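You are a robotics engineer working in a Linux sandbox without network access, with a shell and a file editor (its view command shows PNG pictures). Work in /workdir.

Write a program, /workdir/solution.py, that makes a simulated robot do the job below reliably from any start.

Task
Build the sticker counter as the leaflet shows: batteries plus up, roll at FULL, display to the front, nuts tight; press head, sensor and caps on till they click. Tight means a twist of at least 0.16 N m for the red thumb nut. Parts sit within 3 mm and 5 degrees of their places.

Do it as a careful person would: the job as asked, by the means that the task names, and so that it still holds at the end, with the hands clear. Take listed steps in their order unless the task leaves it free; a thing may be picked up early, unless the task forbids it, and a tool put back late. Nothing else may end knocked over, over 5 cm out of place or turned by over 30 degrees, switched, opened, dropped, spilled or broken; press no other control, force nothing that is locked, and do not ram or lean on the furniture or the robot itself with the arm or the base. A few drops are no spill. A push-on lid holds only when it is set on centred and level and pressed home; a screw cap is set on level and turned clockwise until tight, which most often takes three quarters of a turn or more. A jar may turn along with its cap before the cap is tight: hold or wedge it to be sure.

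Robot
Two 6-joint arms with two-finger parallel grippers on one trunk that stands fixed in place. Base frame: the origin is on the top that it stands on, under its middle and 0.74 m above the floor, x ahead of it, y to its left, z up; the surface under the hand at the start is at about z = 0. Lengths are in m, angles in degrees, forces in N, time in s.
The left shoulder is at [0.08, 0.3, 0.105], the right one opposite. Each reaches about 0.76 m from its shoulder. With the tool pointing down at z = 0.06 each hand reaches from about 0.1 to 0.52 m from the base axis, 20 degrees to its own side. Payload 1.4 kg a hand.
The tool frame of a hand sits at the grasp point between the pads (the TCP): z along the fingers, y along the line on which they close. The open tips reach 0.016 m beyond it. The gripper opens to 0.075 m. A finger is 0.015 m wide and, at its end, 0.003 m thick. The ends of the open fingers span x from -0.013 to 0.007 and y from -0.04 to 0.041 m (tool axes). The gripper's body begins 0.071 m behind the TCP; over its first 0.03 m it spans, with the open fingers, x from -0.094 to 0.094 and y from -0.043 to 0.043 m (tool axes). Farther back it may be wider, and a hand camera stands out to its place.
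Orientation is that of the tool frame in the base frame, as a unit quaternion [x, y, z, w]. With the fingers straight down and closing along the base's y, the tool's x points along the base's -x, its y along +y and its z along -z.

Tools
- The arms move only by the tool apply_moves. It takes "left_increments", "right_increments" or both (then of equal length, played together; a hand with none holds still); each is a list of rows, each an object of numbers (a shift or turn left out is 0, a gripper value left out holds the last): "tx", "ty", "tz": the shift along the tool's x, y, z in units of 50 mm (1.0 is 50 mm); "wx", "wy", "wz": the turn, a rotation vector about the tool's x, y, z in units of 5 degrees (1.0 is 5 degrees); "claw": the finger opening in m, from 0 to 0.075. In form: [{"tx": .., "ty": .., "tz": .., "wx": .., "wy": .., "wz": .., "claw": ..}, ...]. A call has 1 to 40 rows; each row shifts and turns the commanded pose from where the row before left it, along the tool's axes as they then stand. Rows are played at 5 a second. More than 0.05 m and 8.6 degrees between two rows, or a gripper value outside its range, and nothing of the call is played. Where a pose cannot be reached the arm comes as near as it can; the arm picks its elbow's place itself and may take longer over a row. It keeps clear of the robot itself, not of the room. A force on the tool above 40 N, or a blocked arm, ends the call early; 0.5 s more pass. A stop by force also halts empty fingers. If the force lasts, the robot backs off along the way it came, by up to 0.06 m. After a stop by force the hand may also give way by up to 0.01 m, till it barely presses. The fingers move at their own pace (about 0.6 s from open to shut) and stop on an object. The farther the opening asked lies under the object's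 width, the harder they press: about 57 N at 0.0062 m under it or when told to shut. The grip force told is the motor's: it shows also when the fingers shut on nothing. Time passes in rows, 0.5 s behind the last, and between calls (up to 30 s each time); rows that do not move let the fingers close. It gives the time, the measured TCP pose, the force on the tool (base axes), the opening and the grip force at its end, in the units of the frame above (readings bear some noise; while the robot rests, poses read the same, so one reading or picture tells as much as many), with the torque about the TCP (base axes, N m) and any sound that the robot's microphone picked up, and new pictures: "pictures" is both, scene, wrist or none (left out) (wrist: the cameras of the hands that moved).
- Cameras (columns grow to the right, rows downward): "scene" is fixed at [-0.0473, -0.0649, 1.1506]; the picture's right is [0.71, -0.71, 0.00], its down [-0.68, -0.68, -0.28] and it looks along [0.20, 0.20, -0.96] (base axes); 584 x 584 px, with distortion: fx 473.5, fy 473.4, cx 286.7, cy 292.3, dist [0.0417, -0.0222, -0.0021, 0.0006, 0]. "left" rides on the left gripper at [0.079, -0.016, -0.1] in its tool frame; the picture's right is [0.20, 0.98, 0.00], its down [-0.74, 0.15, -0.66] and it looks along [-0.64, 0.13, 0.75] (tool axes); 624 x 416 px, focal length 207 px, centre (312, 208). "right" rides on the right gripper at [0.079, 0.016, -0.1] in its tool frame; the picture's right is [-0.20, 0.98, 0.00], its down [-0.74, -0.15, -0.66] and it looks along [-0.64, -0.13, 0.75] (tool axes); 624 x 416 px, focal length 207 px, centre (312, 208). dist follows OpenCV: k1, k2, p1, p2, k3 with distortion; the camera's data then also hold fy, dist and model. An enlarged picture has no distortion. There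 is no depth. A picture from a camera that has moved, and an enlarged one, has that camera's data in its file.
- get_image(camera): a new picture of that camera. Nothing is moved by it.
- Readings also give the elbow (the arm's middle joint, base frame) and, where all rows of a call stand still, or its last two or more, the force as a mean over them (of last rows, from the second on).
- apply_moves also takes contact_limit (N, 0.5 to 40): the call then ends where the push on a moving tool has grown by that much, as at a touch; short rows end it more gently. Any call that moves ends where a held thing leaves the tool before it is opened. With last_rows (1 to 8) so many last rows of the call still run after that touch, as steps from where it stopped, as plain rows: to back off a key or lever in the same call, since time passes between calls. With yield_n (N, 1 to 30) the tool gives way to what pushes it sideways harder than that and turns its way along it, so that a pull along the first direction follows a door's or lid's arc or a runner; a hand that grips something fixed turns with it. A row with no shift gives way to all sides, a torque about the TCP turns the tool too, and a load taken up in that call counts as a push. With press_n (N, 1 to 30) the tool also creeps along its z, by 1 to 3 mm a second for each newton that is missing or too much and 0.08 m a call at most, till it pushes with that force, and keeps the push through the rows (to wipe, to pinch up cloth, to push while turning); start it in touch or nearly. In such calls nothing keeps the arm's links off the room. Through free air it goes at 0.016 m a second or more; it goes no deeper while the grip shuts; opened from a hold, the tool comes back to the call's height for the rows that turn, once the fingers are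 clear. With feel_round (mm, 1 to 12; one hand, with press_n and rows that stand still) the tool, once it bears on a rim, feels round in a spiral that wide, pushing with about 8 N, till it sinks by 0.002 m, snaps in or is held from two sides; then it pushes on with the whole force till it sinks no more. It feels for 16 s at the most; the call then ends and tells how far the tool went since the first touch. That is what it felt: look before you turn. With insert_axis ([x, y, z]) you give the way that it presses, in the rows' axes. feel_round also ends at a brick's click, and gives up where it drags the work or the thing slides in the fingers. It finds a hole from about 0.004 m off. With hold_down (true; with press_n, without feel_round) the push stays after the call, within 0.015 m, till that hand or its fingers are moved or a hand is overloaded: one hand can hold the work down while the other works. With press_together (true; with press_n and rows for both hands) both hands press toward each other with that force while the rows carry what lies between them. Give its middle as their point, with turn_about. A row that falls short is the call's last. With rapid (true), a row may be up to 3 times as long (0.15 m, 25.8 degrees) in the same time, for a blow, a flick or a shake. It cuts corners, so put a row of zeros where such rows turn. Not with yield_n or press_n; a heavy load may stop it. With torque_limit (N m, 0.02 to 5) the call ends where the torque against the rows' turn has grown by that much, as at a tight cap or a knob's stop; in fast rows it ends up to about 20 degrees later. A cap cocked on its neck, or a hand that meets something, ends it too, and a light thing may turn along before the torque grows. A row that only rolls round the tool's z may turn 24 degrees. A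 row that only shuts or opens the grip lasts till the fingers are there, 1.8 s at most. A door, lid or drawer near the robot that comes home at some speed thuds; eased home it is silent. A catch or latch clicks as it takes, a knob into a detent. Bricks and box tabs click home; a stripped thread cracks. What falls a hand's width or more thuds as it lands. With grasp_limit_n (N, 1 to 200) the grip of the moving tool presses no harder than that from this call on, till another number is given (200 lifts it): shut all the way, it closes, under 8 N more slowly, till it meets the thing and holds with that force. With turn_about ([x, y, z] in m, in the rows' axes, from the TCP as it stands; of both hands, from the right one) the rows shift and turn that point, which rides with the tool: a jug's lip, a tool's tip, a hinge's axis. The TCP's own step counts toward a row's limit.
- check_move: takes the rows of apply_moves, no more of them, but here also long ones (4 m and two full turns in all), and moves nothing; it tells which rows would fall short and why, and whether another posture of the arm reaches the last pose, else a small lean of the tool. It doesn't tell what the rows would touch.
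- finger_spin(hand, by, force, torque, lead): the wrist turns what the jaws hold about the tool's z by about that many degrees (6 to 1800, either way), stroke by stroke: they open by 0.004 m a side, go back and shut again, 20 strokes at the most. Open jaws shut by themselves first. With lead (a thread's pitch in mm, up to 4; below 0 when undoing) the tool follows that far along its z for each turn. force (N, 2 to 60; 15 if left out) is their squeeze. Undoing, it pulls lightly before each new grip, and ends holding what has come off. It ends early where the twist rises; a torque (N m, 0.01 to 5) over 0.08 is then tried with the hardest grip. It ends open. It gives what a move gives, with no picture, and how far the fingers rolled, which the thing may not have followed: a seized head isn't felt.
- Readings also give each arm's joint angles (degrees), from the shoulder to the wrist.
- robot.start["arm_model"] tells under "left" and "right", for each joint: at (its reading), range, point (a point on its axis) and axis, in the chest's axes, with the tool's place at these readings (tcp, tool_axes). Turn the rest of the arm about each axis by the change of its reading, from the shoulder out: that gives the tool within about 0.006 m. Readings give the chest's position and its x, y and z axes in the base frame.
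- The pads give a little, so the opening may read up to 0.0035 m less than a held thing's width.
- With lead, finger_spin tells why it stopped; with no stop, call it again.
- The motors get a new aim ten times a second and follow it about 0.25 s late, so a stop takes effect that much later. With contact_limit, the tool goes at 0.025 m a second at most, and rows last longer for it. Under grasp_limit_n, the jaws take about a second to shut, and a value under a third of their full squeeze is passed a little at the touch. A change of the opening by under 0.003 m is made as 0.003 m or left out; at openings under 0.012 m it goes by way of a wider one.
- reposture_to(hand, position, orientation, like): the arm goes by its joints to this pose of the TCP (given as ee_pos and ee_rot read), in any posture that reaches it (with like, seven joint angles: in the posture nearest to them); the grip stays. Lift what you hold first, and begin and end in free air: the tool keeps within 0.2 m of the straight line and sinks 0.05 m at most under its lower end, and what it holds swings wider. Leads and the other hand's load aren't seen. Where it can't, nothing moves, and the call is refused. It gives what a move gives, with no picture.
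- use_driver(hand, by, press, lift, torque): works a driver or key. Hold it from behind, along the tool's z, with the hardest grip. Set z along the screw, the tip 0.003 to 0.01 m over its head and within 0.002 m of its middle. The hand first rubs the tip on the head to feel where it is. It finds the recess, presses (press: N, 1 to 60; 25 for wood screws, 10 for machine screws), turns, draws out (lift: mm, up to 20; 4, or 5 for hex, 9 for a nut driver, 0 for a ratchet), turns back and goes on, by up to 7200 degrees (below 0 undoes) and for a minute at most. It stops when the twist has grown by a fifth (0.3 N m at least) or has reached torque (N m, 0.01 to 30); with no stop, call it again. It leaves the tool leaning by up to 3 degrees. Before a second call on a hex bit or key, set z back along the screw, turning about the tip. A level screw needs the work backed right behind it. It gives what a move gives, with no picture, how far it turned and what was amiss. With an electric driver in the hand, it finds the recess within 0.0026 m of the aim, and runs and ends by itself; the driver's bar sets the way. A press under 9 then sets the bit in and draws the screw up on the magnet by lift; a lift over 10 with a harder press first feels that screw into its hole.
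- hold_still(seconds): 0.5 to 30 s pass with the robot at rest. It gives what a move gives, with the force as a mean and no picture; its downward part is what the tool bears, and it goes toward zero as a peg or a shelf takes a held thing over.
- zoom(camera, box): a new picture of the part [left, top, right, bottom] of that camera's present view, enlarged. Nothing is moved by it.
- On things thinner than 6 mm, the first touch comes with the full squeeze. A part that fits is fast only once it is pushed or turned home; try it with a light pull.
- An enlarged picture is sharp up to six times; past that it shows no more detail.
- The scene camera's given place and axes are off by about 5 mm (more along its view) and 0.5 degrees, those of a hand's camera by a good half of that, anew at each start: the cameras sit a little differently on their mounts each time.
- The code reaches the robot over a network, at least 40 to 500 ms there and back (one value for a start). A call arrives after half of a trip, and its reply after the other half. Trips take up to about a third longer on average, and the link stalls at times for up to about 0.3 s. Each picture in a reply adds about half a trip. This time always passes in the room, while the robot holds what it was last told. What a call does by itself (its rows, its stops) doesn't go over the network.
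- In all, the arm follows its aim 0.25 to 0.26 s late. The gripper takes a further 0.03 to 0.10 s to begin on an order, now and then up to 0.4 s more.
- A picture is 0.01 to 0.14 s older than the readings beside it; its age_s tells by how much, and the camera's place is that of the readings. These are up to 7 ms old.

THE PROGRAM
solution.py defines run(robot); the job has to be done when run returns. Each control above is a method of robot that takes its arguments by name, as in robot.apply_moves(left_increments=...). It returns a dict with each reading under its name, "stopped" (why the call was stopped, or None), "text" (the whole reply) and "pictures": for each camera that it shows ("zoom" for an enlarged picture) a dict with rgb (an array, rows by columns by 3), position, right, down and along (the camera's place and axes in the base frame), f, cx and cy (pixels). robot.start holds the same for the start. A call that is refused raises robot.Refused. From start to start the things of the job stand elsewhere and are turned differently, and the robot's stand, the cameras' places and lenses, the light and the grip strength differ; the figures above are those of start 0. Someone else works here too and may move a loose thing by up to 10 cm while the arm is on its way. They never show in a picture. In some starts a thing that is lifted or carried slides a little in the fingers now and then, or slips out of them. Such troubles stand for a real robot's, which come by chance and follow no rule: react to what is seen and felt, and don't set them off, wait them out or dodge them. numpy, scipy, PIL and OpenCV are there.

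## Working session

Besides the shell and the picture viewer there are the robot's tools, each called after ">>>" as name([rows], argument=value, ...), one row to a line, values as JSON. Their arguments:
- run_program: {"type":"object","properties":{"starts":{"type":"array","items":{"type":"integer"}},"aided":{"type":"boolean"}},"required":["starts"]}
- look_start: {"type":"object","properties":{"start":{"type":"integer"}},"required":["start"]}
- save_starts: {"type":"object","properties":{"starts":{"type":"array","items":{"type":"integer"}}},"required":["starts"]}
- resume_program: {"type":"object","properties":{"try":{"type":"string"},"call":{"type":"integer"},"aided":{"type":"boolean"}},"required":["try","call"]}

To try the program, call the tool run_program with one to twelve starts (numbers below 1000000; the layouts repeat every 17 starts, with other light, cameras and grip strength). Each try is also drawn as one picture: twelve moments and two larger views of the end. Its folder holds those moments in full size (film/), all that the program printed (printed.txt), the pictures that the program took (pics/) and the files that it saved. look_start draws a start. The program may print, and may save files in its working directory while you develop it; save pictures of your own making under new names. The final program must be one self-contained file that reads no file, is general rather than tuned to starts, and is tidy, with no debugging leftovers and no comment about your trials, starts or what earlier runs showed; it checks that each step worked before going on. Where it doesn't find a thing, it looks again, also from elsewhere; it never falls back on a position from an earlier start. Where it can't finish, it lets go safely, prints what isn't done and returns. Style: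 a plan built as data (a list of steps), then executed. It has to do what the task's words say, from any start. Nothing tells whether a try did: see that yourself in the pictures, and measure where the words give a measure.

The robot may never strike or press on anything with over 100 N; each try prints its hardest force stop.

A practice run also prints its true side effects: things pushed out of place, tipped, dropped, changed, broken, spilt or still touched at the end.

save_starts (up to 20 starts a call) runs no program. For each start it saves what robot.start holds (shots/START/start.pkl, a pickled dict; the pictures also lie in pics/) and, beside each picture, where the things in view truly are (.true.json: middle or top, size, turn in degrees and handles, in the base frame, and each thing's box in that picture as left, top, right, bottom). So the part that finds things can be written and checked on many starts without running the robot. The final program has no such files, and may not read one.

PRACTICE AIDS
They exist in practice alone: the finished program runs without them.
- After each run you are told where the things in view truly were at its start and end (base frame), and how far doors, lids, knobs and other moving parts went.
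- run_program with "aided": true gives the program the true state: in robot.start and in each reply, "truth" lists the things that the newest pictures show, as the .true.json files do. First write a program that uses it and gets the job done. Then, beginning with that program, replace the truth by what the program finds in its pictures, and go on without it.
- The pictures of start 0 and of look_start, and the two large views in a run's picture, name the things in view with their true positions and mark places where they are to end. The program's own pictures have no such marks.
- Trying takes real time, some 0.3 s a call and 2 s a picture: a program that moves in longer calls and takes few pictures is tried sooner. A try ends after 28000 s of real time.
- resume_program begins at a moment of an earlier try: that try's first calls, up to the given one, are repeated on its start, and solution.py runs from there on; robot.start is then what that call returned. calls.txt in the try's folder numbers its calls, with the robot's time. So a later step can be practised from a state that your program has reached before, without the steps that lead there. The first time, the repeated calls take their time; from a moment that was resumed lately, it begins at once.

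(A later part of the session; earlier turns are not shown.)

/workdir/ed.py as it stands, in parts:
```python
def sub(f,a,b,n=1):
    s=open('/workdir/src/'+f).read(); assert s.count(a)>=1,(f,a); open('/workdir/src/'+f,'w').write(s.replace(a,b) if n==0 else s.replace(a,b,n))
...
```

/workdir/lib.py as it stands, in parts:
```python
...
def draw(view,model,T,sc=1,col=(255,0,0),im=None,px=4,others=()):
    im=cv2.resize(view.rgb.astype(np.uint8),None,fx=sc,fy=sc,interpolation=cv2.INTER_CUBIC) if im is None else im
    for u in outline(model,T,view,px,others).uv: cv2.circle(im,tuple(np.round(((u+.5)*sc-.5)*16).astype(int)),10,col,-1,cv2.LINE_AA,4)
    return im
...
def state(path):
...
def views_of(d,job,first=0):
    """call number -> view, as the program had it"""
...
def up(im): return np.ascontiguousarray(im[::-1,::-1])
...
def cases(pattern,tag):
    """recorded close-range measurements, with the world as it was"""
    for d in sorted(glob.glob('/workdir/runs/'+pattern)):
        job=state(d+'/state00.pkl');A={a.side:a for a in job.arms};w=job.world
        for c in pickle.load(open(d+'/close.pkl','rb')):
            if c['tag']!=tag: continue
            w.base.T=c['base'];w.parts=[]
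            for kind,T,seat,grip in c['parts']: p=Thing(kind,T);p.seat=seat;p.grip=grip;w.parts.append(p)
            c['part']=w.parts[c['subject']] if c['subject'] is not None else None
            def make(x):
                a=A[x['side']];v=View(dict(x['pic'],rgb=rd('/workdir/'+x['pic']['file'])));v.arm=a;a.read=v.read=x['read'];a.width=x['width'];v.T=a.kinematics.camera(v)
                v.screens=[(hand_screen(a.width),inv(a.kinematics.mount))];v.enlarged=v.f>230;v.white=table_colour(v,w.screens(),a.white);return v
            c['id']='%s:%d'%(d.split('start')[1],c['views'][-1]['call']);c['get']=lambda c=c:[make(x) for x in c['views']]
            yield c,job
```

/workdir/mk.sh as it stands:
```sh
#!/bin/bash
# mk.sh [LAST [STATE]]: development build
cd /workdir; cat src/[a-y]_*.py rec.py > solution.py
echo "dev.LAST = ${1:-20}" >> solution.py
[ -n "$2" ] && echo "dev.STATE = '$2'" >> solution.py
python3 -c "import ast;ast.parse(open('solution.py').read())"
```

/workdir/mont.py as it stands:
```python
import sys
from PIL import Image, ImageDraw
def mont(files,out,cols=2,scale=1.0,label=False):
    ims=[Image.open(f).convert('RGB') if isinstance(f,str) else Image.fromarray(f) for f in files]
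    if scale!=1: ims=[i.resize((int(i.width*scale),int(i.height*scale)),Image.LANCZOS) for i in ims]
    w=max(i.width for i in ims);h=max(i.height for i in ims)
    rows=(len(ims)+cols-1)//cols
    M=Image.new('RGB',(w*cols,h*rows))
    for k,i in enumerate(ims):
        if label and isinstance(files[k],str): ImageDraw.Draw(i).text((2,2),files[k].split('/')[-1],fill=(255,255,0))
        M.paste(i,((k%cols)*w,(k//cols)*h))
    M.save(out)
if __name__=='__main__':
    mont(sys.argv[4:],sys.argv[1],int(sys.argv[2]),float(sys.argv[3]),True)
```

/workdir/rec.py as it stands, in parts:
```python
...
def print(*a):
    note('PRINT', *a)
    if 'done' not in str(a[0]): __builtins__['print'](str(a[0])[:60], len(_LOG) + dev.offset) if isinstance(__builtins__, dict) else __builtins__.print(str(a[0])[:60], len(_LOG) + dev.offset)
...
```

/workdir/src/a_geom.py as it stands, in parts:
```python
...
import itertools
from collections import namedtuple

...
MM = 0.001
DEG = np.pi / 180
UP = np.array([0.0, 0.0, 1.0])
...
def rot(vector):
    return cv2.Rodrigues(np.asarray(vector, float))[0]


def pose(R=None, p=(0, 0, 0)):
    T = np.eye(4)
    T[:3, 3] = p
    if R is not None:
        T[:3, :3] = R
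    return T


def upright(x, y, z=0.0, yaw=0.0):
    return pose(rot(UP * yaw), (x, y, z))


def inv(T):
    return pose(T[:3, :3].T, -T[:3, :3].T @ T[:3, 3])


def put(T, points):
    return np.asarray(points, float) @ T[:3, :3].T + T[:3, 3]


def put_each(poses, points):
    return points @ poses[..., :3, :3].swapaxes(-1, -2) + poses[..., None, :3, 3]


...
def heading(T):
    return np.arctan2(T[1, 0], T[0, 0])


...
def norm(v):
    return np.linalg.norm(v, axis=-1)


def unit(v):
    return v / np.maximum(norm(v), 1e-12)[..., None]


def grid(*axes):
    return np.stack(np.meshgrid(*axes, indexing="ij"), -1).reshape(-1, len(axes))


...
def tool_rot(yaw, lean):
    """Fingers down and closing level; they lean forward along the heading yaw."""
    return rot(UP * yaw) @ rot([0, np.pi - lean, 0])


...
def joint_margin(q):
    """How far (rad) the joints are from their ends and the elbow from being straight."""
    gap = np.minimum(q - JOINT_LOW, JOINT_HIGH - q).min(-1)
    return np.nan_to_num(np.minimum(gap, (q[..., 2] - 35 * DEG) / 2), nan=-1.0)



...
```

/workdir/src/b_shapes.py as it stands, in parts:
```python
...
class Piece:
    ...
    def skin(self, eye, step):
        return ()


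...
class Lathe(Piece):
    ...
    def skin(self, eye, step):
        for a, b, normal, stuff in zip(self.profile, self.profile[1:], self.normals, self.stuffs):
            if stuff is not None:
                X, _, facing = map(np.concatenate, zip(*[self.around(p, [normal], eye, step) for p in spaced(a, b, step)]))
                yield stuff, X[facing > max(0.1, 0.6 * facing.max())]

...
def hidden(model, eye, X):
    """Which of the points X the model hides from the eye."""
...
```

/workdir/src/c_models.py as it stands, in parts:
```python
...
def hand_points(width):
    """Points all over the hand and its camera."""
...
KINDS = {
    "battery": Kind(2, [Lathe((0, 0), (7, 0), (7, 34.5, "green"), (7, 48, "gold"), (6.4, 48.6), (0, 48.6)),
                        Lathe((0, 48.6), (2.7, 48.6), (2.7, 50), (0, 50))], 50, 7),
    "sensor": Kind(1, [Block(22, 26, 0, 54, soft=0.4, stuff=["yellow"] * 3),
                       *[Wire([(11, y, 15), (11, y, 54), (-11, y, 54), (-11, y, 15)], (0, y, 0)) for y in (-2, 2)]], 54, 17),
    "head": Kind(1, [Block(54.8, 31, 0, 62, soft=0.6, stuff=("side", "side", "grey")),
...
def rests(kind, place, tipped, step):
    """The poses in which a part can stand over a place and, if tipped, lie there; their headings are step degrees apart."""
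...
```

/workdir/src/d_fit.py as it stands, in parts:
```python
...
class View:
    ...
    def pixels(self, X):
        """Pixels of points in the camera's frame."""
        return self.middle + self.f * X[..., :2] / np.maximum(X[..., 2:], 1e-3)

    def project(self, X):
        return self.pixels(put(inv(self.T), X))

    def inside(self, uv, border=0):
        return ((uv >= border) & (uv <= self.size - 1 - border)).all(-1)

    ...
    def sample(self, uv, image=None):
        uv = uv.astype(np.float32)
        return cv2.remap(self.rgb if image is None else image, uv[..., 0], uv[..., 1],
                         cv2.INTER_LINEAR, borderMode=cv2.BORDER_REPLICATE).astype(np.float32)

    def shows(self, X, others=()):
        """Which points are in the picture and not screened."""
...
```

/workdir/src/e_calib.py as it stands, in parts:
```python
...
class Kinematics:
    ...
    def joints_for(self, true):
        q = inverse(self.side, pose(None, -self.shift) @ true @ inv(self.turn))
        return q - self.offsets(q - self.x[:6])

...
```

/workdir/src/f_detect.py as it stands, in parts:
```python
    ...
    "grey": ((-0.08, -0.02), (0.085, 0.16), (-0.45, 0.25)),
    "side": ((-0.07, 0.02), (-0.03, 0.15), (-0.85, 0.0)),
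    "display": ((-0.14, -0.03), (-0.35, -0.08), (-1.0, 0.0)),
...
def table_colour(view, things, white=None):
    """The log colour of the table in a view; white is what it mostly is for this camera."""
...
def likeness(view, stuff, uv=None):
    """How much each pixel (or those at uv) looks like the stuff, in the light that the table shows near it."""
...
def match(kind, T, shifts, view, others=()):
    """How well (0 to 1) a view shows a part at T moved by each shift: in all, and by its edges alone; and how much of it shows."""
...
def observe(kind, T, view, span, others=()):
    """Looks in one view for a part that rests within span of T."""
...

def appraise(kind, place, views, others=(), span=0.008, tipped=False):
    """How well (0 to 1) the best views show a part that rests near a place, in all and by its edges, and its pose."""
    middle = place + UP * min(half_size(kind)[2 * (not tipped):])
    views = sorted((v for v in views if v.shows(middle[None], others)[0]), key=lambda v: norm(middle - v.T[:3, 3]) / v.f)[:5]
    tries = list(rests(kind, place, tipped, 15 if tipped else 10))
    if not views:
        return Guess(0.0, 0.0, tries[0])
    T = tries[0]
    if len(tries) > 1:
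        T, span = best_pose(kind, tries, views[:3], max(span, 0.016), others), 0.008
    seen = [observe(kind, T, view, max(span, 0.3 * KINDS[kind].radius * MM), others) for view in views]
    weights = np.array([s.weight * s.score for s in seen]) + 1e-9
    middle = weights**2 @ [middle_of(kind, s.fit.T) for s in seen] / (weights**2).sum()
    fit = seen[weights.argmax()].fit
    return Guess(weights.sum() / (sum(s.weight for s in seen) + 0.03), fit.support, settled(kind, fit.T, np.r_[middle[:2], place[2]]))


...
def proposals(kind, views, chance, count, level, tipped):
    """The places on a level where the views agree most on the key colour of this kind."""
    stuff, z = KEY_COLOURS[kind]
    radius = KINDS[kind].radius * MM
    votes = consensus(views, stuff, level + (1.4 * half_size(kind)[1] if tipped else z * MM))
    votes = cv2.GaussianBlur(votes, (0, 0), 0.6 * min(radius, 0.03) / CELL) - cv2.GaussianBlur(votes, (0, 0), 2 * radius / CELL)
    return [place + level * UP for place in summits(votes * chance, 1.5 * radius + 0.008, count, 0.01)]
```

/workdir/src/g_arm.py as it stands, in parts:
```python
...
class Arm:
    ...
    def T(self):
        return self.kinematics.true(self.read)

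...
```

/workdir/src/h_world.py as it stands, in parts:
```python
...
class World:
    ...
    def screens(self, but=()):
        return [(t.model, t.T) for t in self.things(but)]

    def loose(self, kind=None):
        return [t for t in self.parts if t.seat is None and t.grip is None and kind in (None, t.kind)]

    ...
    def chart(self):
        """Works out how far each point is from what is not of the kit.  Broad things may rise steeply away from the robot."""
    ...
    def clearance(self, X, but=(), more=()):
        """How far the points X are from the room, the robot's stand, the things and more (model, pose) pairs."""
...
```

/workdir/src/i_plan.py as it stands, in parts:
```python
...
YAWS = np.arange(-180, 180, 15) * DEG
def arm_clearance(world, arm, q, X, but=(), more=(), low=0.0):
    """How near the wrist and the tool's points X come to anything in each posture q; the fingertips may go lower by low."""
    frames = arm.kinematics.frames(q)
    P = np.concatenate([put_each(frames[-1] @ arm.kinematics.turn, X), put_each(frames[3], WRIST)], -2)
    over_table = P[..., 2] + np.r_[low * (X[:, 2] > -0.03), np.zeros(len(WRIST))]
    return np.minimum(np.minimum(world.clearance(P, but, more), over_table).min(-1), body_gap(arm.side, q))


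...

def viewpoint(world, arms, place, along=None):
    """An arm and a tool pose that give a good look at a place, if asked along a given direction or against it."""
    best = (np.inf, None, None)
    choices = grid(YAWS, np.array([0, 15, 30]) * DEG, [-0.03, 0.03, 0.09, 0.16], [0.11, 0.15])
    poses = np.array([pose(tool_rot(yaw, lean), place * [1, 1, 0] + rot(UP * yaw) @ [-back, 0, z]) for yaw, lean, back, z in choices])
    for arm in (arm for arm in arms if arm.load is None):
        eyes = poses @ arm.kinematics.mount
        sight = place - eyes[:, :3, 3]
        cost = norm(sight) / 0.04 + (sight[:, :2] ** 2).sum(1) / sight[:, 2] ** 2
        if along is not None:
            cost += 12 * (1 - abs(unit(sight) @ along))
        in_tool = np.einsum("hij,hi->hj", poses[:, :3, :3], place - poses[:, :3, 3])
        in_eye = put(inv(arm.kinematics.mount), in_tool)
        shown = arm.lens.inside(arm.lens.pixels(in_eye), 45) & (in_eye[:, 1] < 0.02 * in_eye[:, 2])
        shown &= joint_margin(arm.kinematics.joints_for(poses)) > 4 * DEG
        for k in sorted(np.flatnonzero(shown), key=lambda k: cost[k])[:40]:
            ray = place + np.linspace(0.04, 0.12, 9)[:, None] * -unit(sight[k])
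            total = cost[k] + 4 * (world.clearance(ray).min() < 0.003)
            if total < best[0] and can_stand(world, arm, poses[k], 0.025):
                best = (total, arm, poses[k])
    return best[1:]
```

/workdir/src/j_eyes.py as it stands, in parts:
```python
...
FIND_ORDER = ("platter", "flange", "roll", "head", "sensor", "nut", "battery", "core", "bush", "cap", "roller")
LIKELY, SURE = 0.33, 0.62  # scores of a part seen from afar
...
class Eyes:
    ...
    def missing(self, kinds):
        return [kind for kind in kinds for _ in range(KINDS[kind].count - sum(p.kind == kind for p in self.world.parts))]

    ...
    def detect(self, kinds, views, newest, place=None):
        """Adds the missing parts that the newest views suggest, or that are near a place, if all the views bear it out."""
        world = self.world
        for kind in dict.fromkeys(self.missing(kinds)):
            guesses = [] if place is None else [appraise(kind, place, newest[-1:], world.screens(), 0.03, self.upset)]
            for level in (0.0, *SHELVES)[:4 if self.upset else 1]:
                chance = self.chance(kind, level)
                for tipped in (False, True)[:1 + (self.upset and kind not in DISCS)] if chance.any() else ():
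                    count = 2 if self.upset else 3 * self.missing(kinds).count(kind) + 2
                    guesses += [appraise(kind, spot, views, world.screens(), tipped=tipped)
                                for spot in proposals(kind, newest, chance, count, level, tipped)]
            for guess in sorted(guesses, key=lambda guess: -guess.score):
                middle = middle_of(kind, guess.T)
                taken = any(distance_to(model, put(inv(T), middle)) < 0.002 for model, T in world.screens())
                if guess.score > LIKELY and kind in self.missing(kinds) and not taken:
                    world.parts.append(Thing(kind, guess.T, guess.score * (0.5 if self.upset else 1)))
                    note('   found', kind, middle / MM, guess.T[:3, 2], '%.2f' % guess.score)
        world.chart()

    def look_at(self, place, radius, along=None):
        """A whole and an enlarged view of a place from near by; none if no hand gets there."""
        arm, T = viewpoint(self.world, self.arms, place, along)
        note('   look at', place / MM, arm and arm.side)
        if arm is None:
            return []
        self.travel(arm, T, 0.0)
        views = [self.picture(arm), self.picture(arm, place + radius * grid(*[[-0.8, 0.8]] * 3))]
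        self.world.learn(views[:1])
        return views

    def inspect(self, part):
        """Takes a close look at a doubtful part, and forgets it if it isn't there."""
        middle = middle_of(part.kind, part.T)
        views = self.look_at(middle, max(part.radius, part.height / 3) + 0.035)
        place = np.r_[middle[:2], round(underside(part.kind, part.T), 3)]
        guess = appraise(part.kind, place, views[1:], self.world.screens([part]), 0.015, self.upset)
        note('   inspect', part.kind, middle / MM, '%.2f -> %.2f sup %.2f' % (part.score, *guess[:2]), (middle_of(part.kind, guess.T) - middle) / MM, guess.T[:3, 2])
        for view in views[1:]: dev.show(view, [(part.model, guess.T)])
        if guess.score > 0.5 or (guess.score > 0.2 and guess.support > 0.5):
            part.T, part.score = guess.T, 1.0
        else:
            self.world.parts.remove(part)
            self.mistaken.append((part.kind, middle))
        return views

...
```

View /workdir/v/a.png

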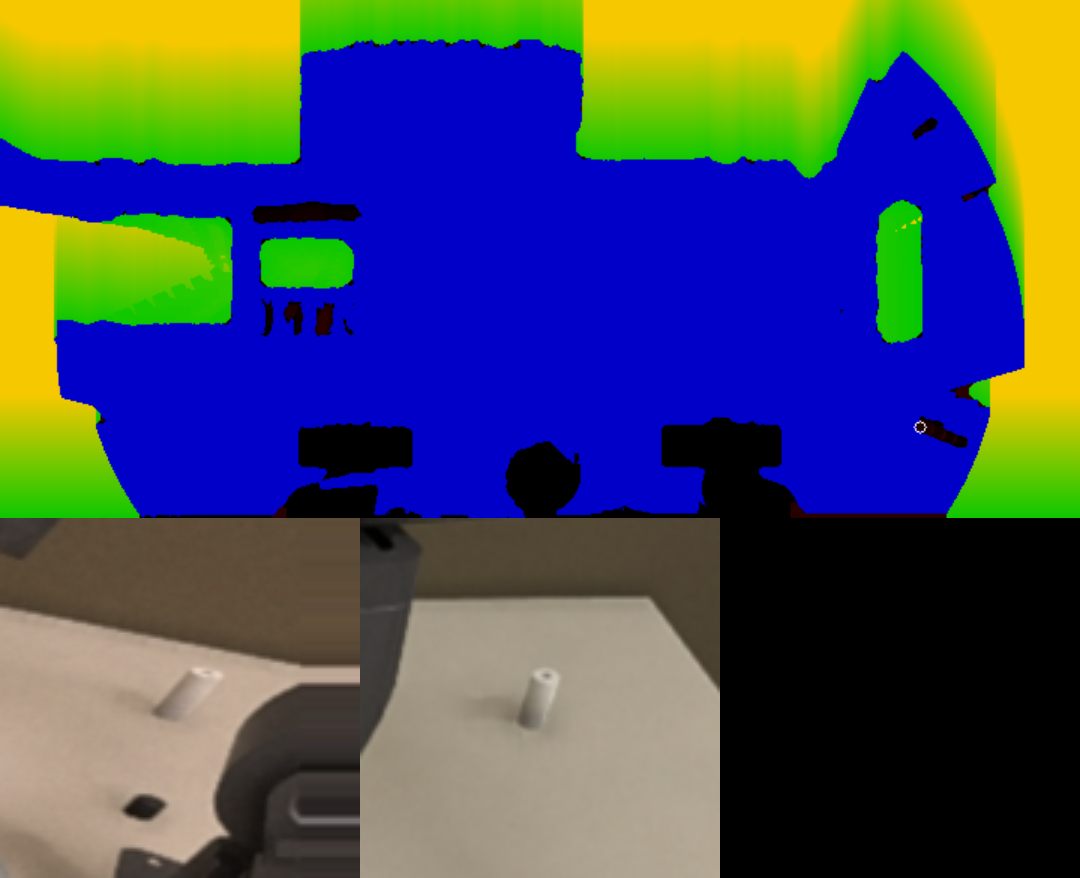

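```bash
cd /workdir; cat > t.py <<'E'
from lib import *
d='runs/021_start4';job=state(d+'/state00.pkl');V,log=views_of(d,job);w=job.world
ims=[]
ks=[k for k,v in V.items() if k<=84 and v.shows(np.array([[.47,-.107,.04]]))[0]]
for k in ks: V[k].white=table_colour(V[k],w.screens(),V[k].arm.white)
print(ks)
near=sorted(ks,key=lambda k:norm(V[k].T[:3,3]-[.47,-.107,.04])/V[k].f)[:10];print(near)
g=appraise('head',np.array([.47,-.107,0]),[V[k] for k in ks if k<=40],w.screens());print(g.score,g.support,g.T[:2,3],heading(g.T)/DEG)
for k in near:
    v=V[k];s=observe('head',g.T,v,.01,w.screens());m=match('head',s.fit.T,np.zeros((1,3)),v,w.screens())
    print(k,'f %.0f score %.2f sup %.2f'%(v.f,s.score,s.fit.support),(s.fit.T[:3,3]/MM).round(),round(heading(s.fit.T)/DEG),m)
    im=draw(v,KINDS['head'].model,s.fit.T,2,px=5);u=v.project(np.array([.47,-.107,.035]))*2;r=int(.06*v.f/norm(v.T[:3,3]-[.47,-.107,.04])*2)
    im=up(cv2.resize(cv2.getRectSubPix(im,(2*r,2*r),(float(u[0]),float(u[1]))),(360,360)));im=(im*1.4).clip(0,255).astype(np.uint8);cv2.putText(im,str(k),(3,15),0,.5,(255,255,0));ims.append(im)
cv2.imwrite('v/a.png',np.vstack([np.hstack(ims[:5]),np.hstack(ims[5:10])])[...,::-1])
E
python3 t.py
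```

```text
[17, 23, 30, 32, 34, 38, 40, 42, 43, 49, 50, 64, 65, 72, 73, 76, 77, 80, 81, 83, 84]
[77, 84, 43, 81, 83, 80, 42, 65, 64, 50]
0.45033112566924394 0.5593397117017983 [ 0.47 -0.11] 96.30205724712094
77 f 495 score 0.44 sup 0.51 [ 472. -108.    1.] 95 Match(score=array([0.57]), edges=array([0.78]), shown=np.float64(0.9813953488372092))
84 f 221 score 0.44 sup 0.48 [ 472. -103.   -1.] 95 Match(score=array([0.6]), edges=array([0.77]), shown=np.float64(0.975))
43 f 221 score 0.42 sup 0.48 [ 473. -105.   -2.] 95 Match(score=array([0.57]), edges=array([0.76]), shown=np.float64(0.9875))
81 f 218 score 0.46 sup 0.57 [ 473. -104.   -2.] 96 Match(score=array([0.52]), edges=array([0.82]), shown=np.float64(0.9625))
83 f 207 score 0.42 sup 0.45 [ 472. -103.   -1.] 96 Match(score=array([0.6]), edges=array([0.75]), shown=np.float64(0.975))
80 f 207 score 0.43 sup 0.54 [ 473. -104.   -2.] 96 Match(score=array([0.52]), edges=array([0.8]), shown=np.float64(0.9625))
42 f 207 score 0.39 sup 0.47 [ 473. -105.   -1.] 95 Match(score=array([0.54]), edges=array([0.76]), shown=np.float64(0.9875))
65 f 218 score 0.41 sup 0.54 [ 472. -105.   -2.] 94 Match(score=array([0.49]), edges=array([0.78]), shown=np.float64(1.0))
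64 f 207 score 0.37 sup 0.47 [ 472. -105.   -2.] 96 Match(score=array([0.5]), edges=array([0.76]), shown=np.float64(1.0))
50 f 218 score 0.32 sup 0.49 [ 472. -108.    0.] 95 Match(score=array([0.43]), edges=array([0.75]), shown=np.float64(0.9906976744186047))
```

View /workdir/v/a.png

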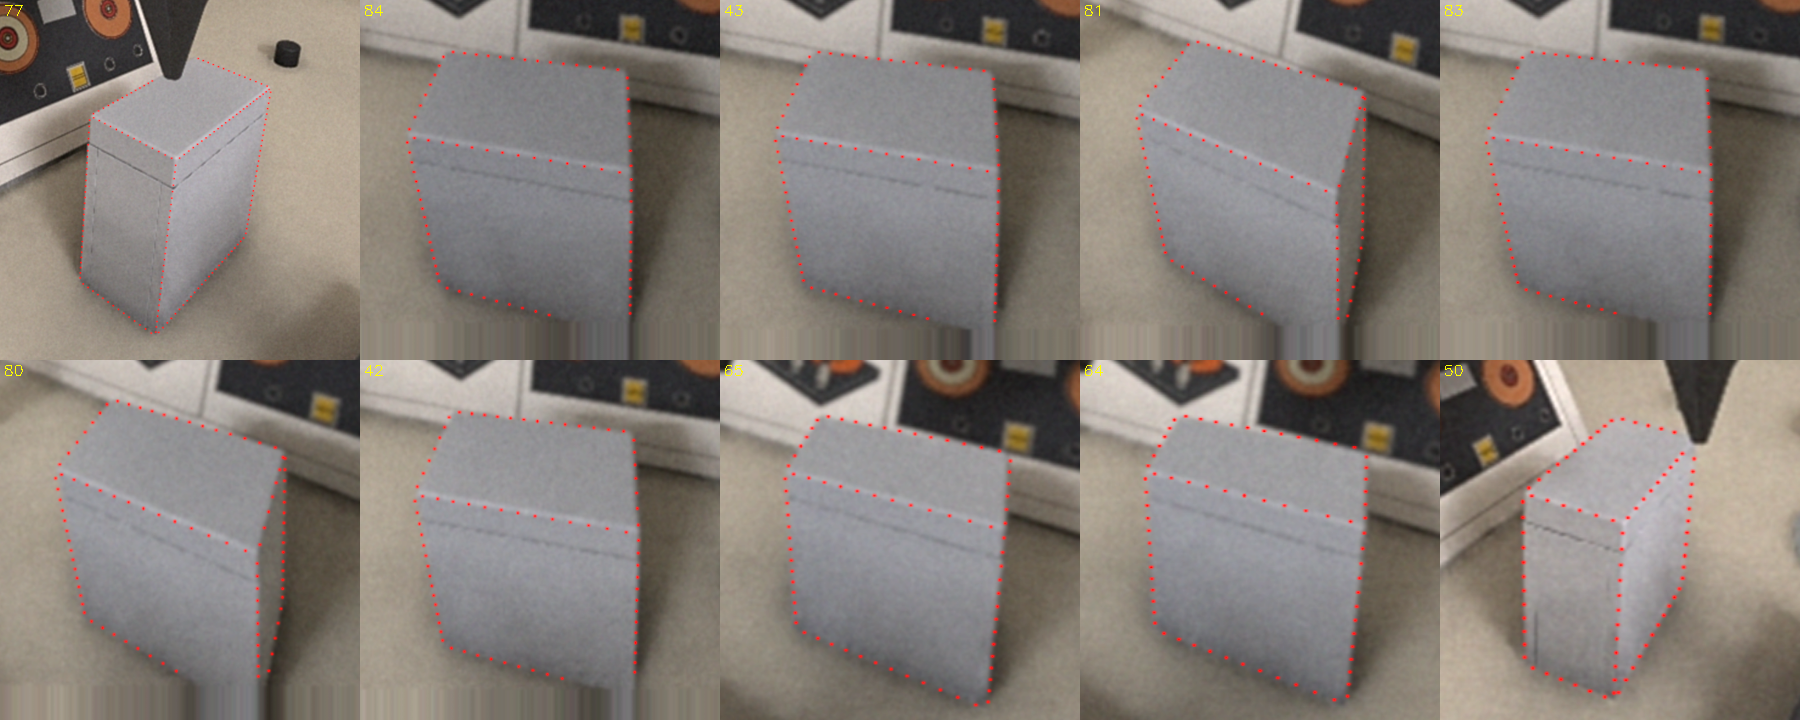

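```bash
cd /workdir; cat > t.py <<'E'
from lib import *
from multiprocessing import Pool
def one(d):
    job=state(d+'/state00.pkl');w=job.world
    H=w.loose('head');T=H[0].T if H else upright(.472,-.105,0,95*DEG)
    V,log=views_of(d,job);P=put(T,[0,0,.04]);out=[]
    ks=[k for k,v in V.items() if k<=job.calls and v.shows(P[None],w.screens(H))[0]]
    ks=sorted(ks,key=lambda k:norm(V[k].T[:3,3]-P)/V[k].f)[:4]
    for k in ks:
        v=V[k];v.white=table_colour(v,w.screens(),v.arm.white);s=observe('head',T,v,.008,w.screens(H));F=s.fit.T
        eye=put(inv(F),v.T[:3,3]);model=KINDS['head'].model;row=[]
        for stuff,X in [p for piece in model for p in piece.skin(eye,.005)]:
            X=X[~hidden(model,eye,X)&v.shows(put(F,X),w.screens(H))]
            if len(X)<4: continue
            uv=v.project(put(F,X))[None];L=v.sample(uv,v.memo['log'])[0]/4000;t=np.c_[L[:,0]-L[:,1],L[:,2]-L[:,1],L[:,1]]
            row.append('%s %.2f %s'%(stuff[:4],likeness(v,stuff,uv).mean(),np.round(np.median(t,0)*100).astype(int)))
        out.append('%s:%d sc %.2f sup %.2f  '%(d[5:].replace('_start','/'),k,s.score,s.fit.support)+' | '.join(row))
    return out[:2]
with Pool(4) as p:
    for o in p.map(one,sorted(glob.glob('runs/021_*')+glob.glob('runs/019_*'))): print('\n'.join(o))
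E
nproc; python3 t.py
```

```text
2
019/0:49 sc 0.50 sup 0.65  side 0.26 [-6 13 13] | grey 0.71 [-5  9 15]
019/0:52 sc 0.39 sup 0.71  side 0.12 [-5 10 21] | grey 0.98 [-6 13 18] | disp 0.57 [-12 -10   1]
019/18:46 sc 0.53 sup 0.55  side 1.00 [ -3   7 -10] | side 0.65 [-4  9  2] | grey 0.89 [-5  8 11] | disp 0.86 [-11 -11 -16]
019/18:45 sc 0.64 sup 0.60  side 1.00 [ -3   7 -10] | side 0.74 [-4  9 -1] | grey 0.89 [-5  8 13] | disp 0.94 [-10  -9 -18]
019/24:48 sc 0.70 sup 0.61  side 0.90 [-5 10 -4] | grey 1.00 [-6 13  2] | disp 0.78 [-13 -10 -16]
019/24:6 sc 0.71 sup 0.58  side 0.99 [-4 10 -8] | side 1.00 [ -6  11 -23] | grey 1.00 [-5 12  1] | disp 0.73 [-12  -8 -40]
019/3:50 sc 0.71 sup 0.69  side 0.80 [-5 11 -2] | grey 1.00 [-6 12 14] | disp 0.84 [-13 -10 -12]
019/3:49 sc 0.77 sup 0.70  side 0.87 [-5 10 -3] | grey 1.00 [-6 12 11] | disp 0.96 [-12  -9 -16]
021/1:8 sc 0.89 sup 0.62  side 1.00 [ -3   8 -34]
021/1:19 sc 0.80 sup 0.63  side 1.00 [ -4   9 -22] | grey 0.92 [-4  8 11] | disp 0.94 [-10 -10 -46]
021/10:36 sc 0.80 sup 0.59  side 1.00 [ -4  10 -23] | grey 0.97 [-4 10  3]
021/10:55 sc 0.91 sup 0.67  side 1.00 [ -5  11 -18] | grey 0.95 [-4 10 10]
021/11:52 sc 0.62 sup 0.61  side 0.53 [-5 10  3] | grey 0.99 [-6 13 18]
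021/11:51 sc 0.61 sup 0.60  side 0.55 [-5 10  3] | grey 1.00 [-6 12 19]
021/12:43 sc 0.72 sup 0.67  side 0.74 [-1  2 -1] | grey 0.74 [-4 10 20] | disp 0.92 [ -6 -15 -42]
021/12:42 sc 0.77 sup 0.66  side 0.84 [-1  2 -2] | grey 0.78 [-4 11 17] | disp 0.98 [ -6 -14 -50]
021/13:6 sc 0.81 sup 0.63  side 1.00 [-4 10 -8] | grey 1.00 [-5 12  9] | disp 0.95 [-11 -10 -28]
021/13:45 sc 0.69 sup 0.60  side 0.92 [-4  9 -2] | grey 1.00 [-5 12  5] | disp 0.99 [-11 -11 -23]
021/2:8 sc 0.87 sup 0.63  side 1.00 [ -3   8 -21] | grey 1.00 [-5 12 12]
021/2:36 sc 0.84 sup 0.66  grey 1.00 [-5 12 19]
021/4:77 sc 0.44 sup 0.50  side 0.70 [-5 10  0] | side 0.43 [-6 13  6] | grey 1.00 [-6 12  6]
021/4:84 sc 0.44 sup 0.48  side 0.56 [-6 13  1] | grey 0.92 [-6 12 11]
021/5:15 sc 0.64 sup 0.56  side 1.00 [ -3   6 -16] | side 1.00 [ -5  12 -20] | grey 0.97 [-4 10 16] | disp 0.77 [-11  -8 -45]
021/5:17 sc 0.73 sup 0.60  side 1.00 [ -5  11 -30] | grey 0.97 [-4  9 12] | disp 0.80 [-10  -7 -51]
021/6:8 sc 0.92 sup 0.72  side 0.99 [ -1   2 -41] | side 1.00 [ -4   9 -19] | disp 1.00 [-12 -12 -37]
021/6:19 sc 0.78 sup 0.66  side 0.95 [ -3   5 -15] | side 0.99 [ -4   9 -31] | grey 0.83 [-4  7  7] | disp 0.85 [-10  -9 -58]
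021/7:6 sc 0.51 sup 0.43  side 0.95 [-4 10 -5] | side 1.00 [ -5  11 -13] | grey 1.00 [-5 12  6] | disp 0.97 [-12 -10 -34]
021/7:43 sc 0.52 sup 0.49  side 0.84 [-4  9 -1] | grey 1.00 [-5 12  9] | disp 0.96 [-11 -10 -21]
021/8:6 sc 0.61 sup 0.49  side 1.00 [ -3   9 -18] | grey 1.00 [-4  9  5]
021/8:38 sc 0.67 sup 0.52  side 1.00 [ -3   9 -17] | grey 0.97 [-3  8 -3]
021/9:6 sc 0.77 sup 0.58  side 0.01 [-4  9 14] | side 1.00 [-2  4 -8] | grey 1.00 [-5 11 14] | disp 0.93 [ -7  -8 -28]
021/9:10 sc 0.75 sup 0.56  side 1.00 [-4 10 -8] | side 1.00 [ -2   5 -22] | grey 1.00 [-5 11 -4] | disp 0.96 [ -8 -10 -39]
```

```bash
cd /workdir; cp -r src old/src_021; cat ed.py; cat > e.py <<'E'
from ed import *
sub('src/f_detect.py','"side": ((-0.07, 0.02), (-0.03, 0.15), (-0.85, 0.0))','"side": ((-0.07, 0.02), (-0.03, 0.15), (-0.85, 0.22))')
sub('src/f_detect.py','''def appraise(kind, place, views, others=(), span=0.008, tipped=False):
    """How well (0 to 1) the best views show a part that rests near a place, in all and by its edges, and its pose."""
''','''def appraise(kind, place, views, others=(), span=0.008, tipped=False, tries=None):
    """How well (0 to 1) the best views show a part that rests near a place, in all and by its edges, and its pose."""
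''')
sub('src/f_detect.py','''    tries = list(rests(kind, place, tipped, 15 if tipped else 10))''','''    tries = tries or list(rests(kind, place, tipped, 15 if tipped else 10))''')
sub('src/j_eyes.py','''        guess = appraise(part.kind, place, views[1:], self.world.screens([part]), 0.015, self.upset)
''','''        guess = max((appraise(part.kind, place, views[1:], self.world.screens([part]), 0.015, self.upset, tries)
                     for tries in ([part.T], None)), key=lambda guess: guess.score)
''')
sub('src/j_eyes.py','''                    count = 2 if self.upset else 3 * self.missing(kinds).count(kind) + 2
                    guesses += [appraise(kind, spot, views, world.screens(), tipped=tipped)
                                for spot in proposals(kind, newest, chance, count, level, tipped)]
''','''                    for k, spot in enumerate(proposals(kind, newest, chance, 3 if level or tipped else 20, level, tipped)):
                        if k > 2 * wanted and sum(guess.score > SURE for guess in guesses) >= wanted:
                            break
                        guesses.append(appraise(kind, spot, views, world.screens(), tipped=tipped))
''')
sub('src/j_eyes.py','''        for kind in dict.fromkeys(self.missing(kinds)):
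''','''        for kind, wanted in Counter(self.missing(kinds)).items():
''')
sub('src/a_geom.py','from collections import namedtuple','from collections import Counter, namedtuple')
sub('src/j_eyes.py','viewpoint(self.world, self.arms, place, along)','viewpoint(self.world, self.arms, place, radius / 2, along)')
s=open('src/i_plan.py').read();i=s.index('def viewpoint')
open('src/i_plan.py','w').write(s[:i]+'''def viewpoint(world, arms, place, radius, along=None):
    """An arm and a tool pose that give a good look at a place, if asked along a given direction or against it."""
    best = (np.inf, None, None)
    choices = grid(YAWS, np.array([0, 15, 30]) * DEG, [-0.03, 0.03, 0.09, 0.16], [0.11, 0.15, 0.19])
    poses = np.array([pose(tool_rot(yaw, lean), place * [1, 1, 0] + rot(UP * yaw) @ [-back, 0, z]) for yaw, lean, back, z in choices])
    for arm in (arm for arm in arms if arm.load is None):
        eyes, q = poses @ arm.kinematics.mount, arm.kinematics.joints_for(poses)
        sight = place - eyes[:, :3, 3]
        X = put_each(np.linalg.inv(eyes), np.r_[[place], place + radius * grid(*[[-1, 1]] * 3)])
        shown = arm.lens.inside(arm.lens.pixels(X), 10)
        able = shown[:, 0] & (X[:, 0, 1] < 0.02 * X[:, 0, 2]) & (joint_margin(q) > 4 * DEG)
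        if able.any():
            rays = place - np.linspace(0.04, 0.12, 9)[:, None] * unit(sight)[:, None]
            cost = norm(sight) / 0.04 + (sight[:, :2] ** 2).sum(1) / sight[:, 2] ** 2 + 6 * (~shown).mean(1)
            cost += 4 * (world.clearance(rays).min(1) < 0.003) + (0 if along is None else 12 * (1 - abs(unit(sight) @ along)))
            able[able] = arm_clearance(world, arm, q[able], hand_points(0)) > 0.025
            k = np.where(able, cost, np.inf).argmin()
            if able[k] and cost[k] < best[0]:
                best = (cost[k], arm, poses[k])
    return best[1:]
''')
E
python3 e.py; cat > t.py <<'E'
from lib import *
import time
for s,P,r in((8,[.09,-.636,.018],.023),(4,[.472,-.105,.031],.033),(10,[.395,-.493,.025],.026)):
    job=state('runs/021_start%d/state00.pkl'%s);w=job.world;w.chart();t=time.time();P=np.array(P)
    arm,T=viewpoint(w,job.arms,P,r);print(s,arm and arm.side,arm and (T[:3,3]/MM,arm.lens.pixels(put(inv(T@arm.kinematics.mount),P))),time.time()-t)
for s in (4,8,10):
    d='runs/021_start%d'%s;job=state(d+'/state00.pkl');w=job.world;V,log=views_of(d,job)
    n=min(k for k,v in V.items() if v.enlarged and k>20);vs=[v for k,v in V.items() if k<n-1 and not v.enlarged]
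    for v in vs: v.white=table_colour(v,w.screens(),v.arm.white)
    w.parts=[];job.mistaken=[];w.chart();t=time.time();import lib;lib.note=lambda *a:0
    job.detect(FIND_ORDER,vs,vs);print(s,len(vs),job.missing(FIND_ORDER),[(p.kind,(p.T[:2,3]/MM).round(),round(p.score,2)) for p in w.parts if p.score<SURE],time.time()-t)
E
python3 t.py
```

```text
def sub(f,a,b,n=1):
    s=open('/workdir/src/'+f).read(); assert s.count(a)>=1,(f,a); open('/workdir/src/'+f,'w').write(s.replace(a,b) if n==0 else s.replace(a,b,n))
def cut(f,a,b,new):
    """replaces from the start of a up to (not including) b; b None: to the end"""
    s=open('/workdir/src/'+f).read(); i=s.index(a); j=len(s) if b is None else s.index(b,i+1); open('/workdir/src/'+f,'w').write(s[:i]+new+s[j:])Traceback (most recent call last):
  File "/workdir/e.py", line 2, in <module>
    sub('src/f_detect.py','"side": ((-0.07, 0.02), (-0.03, 0.15), (-0.85, 0.0))','"side": ((-0.07, 0.02), (-0.03, 0.15), (-0.85, 0.22))')
    ~~~^^^^^^^^^^^^^^^^^^^^^^^^^^^^^^^^^^^^^^^^^^^^^^^^^^^^^^^^^^^^^^^^^^^^^^^^^^^^^^^^^^^^^^^^^^^^^^^^^^^^^^^^^^^^^^^^^^^^^^^^^^^^^^^^^^
  File "/workdir/ed.py", line 2, in sub
    s=open('/workdir/src/'+f).read(); assert s.count(a)>=1,(f,a); open('/workdir/src/'+f,'w').write(s.replace(a,b) if n==0 else s.replace(a,b,n))
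      ~~~~^^^^^^^^^^^^^^^^^^^
FileNotFoundError: [Errno 2] No such file or directory: '/workdir/src/src/f_detect.py'
Traceback (most recent call last):
  File "/workdir/t.py", line 5, in <module>
    arm,T=viewpoint(w,job.arms,P,r);print(s,arm and arm.side,arm and (T[:3,3]/MM,arm.lens.pixels(put(inv(T@arm.kinematics.mount),P))),time.time()-t)
          ~~~~~~~~~^^^^^^^^^^^^^^^^
  File "/workdir/src/i_plan.py", line 244, in viewpoint
    cost += 12 * (1 - abs(unit(sight) @ along))
                          ~~~~~~~~~~~~^~~~~~~
ValueError: matmul: Input operand 1 does not have enough dimensions (has 0, gufunc core with signature (n?,k),(k,m?)->(n?,m?) requires 1)
```

```bash
cd /workdir; sed -i "s/sub('src\//sub('/" e.py; python3 e.py && python3 t.py
```

```text
8 right (array([ 118.98, -628.24,  110.  ]), array([308.47, 108.26])) 0.1949629783630371
4 right (array([ 443.02, -112.76,  110.  ]), array([304.61, 127.95])) 0.2540707588195801
10 right (array([ 395., -523.,  110.]), array([299.19,  80.  ])) 0.18265724182128906
4 16 [] [('head', array([ 469., -106.]), np.float64(0.55)), ('core', array([393., 390.]), np.float64(0.59))] 66.24721169471741
8 16 ['roller'] [('roller', array([  90., -638.]), np.float64(0.46))] 27.292268991470337
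10 16 [] [('nut', array([476., -38.]), np.float64(0.59)), ('battery', array([ 394., -493.]), np.float64(0.6))] 33.31362509727478
```

```bash
cd /workdir; ./mk.sh
```

```text
(no output)
```

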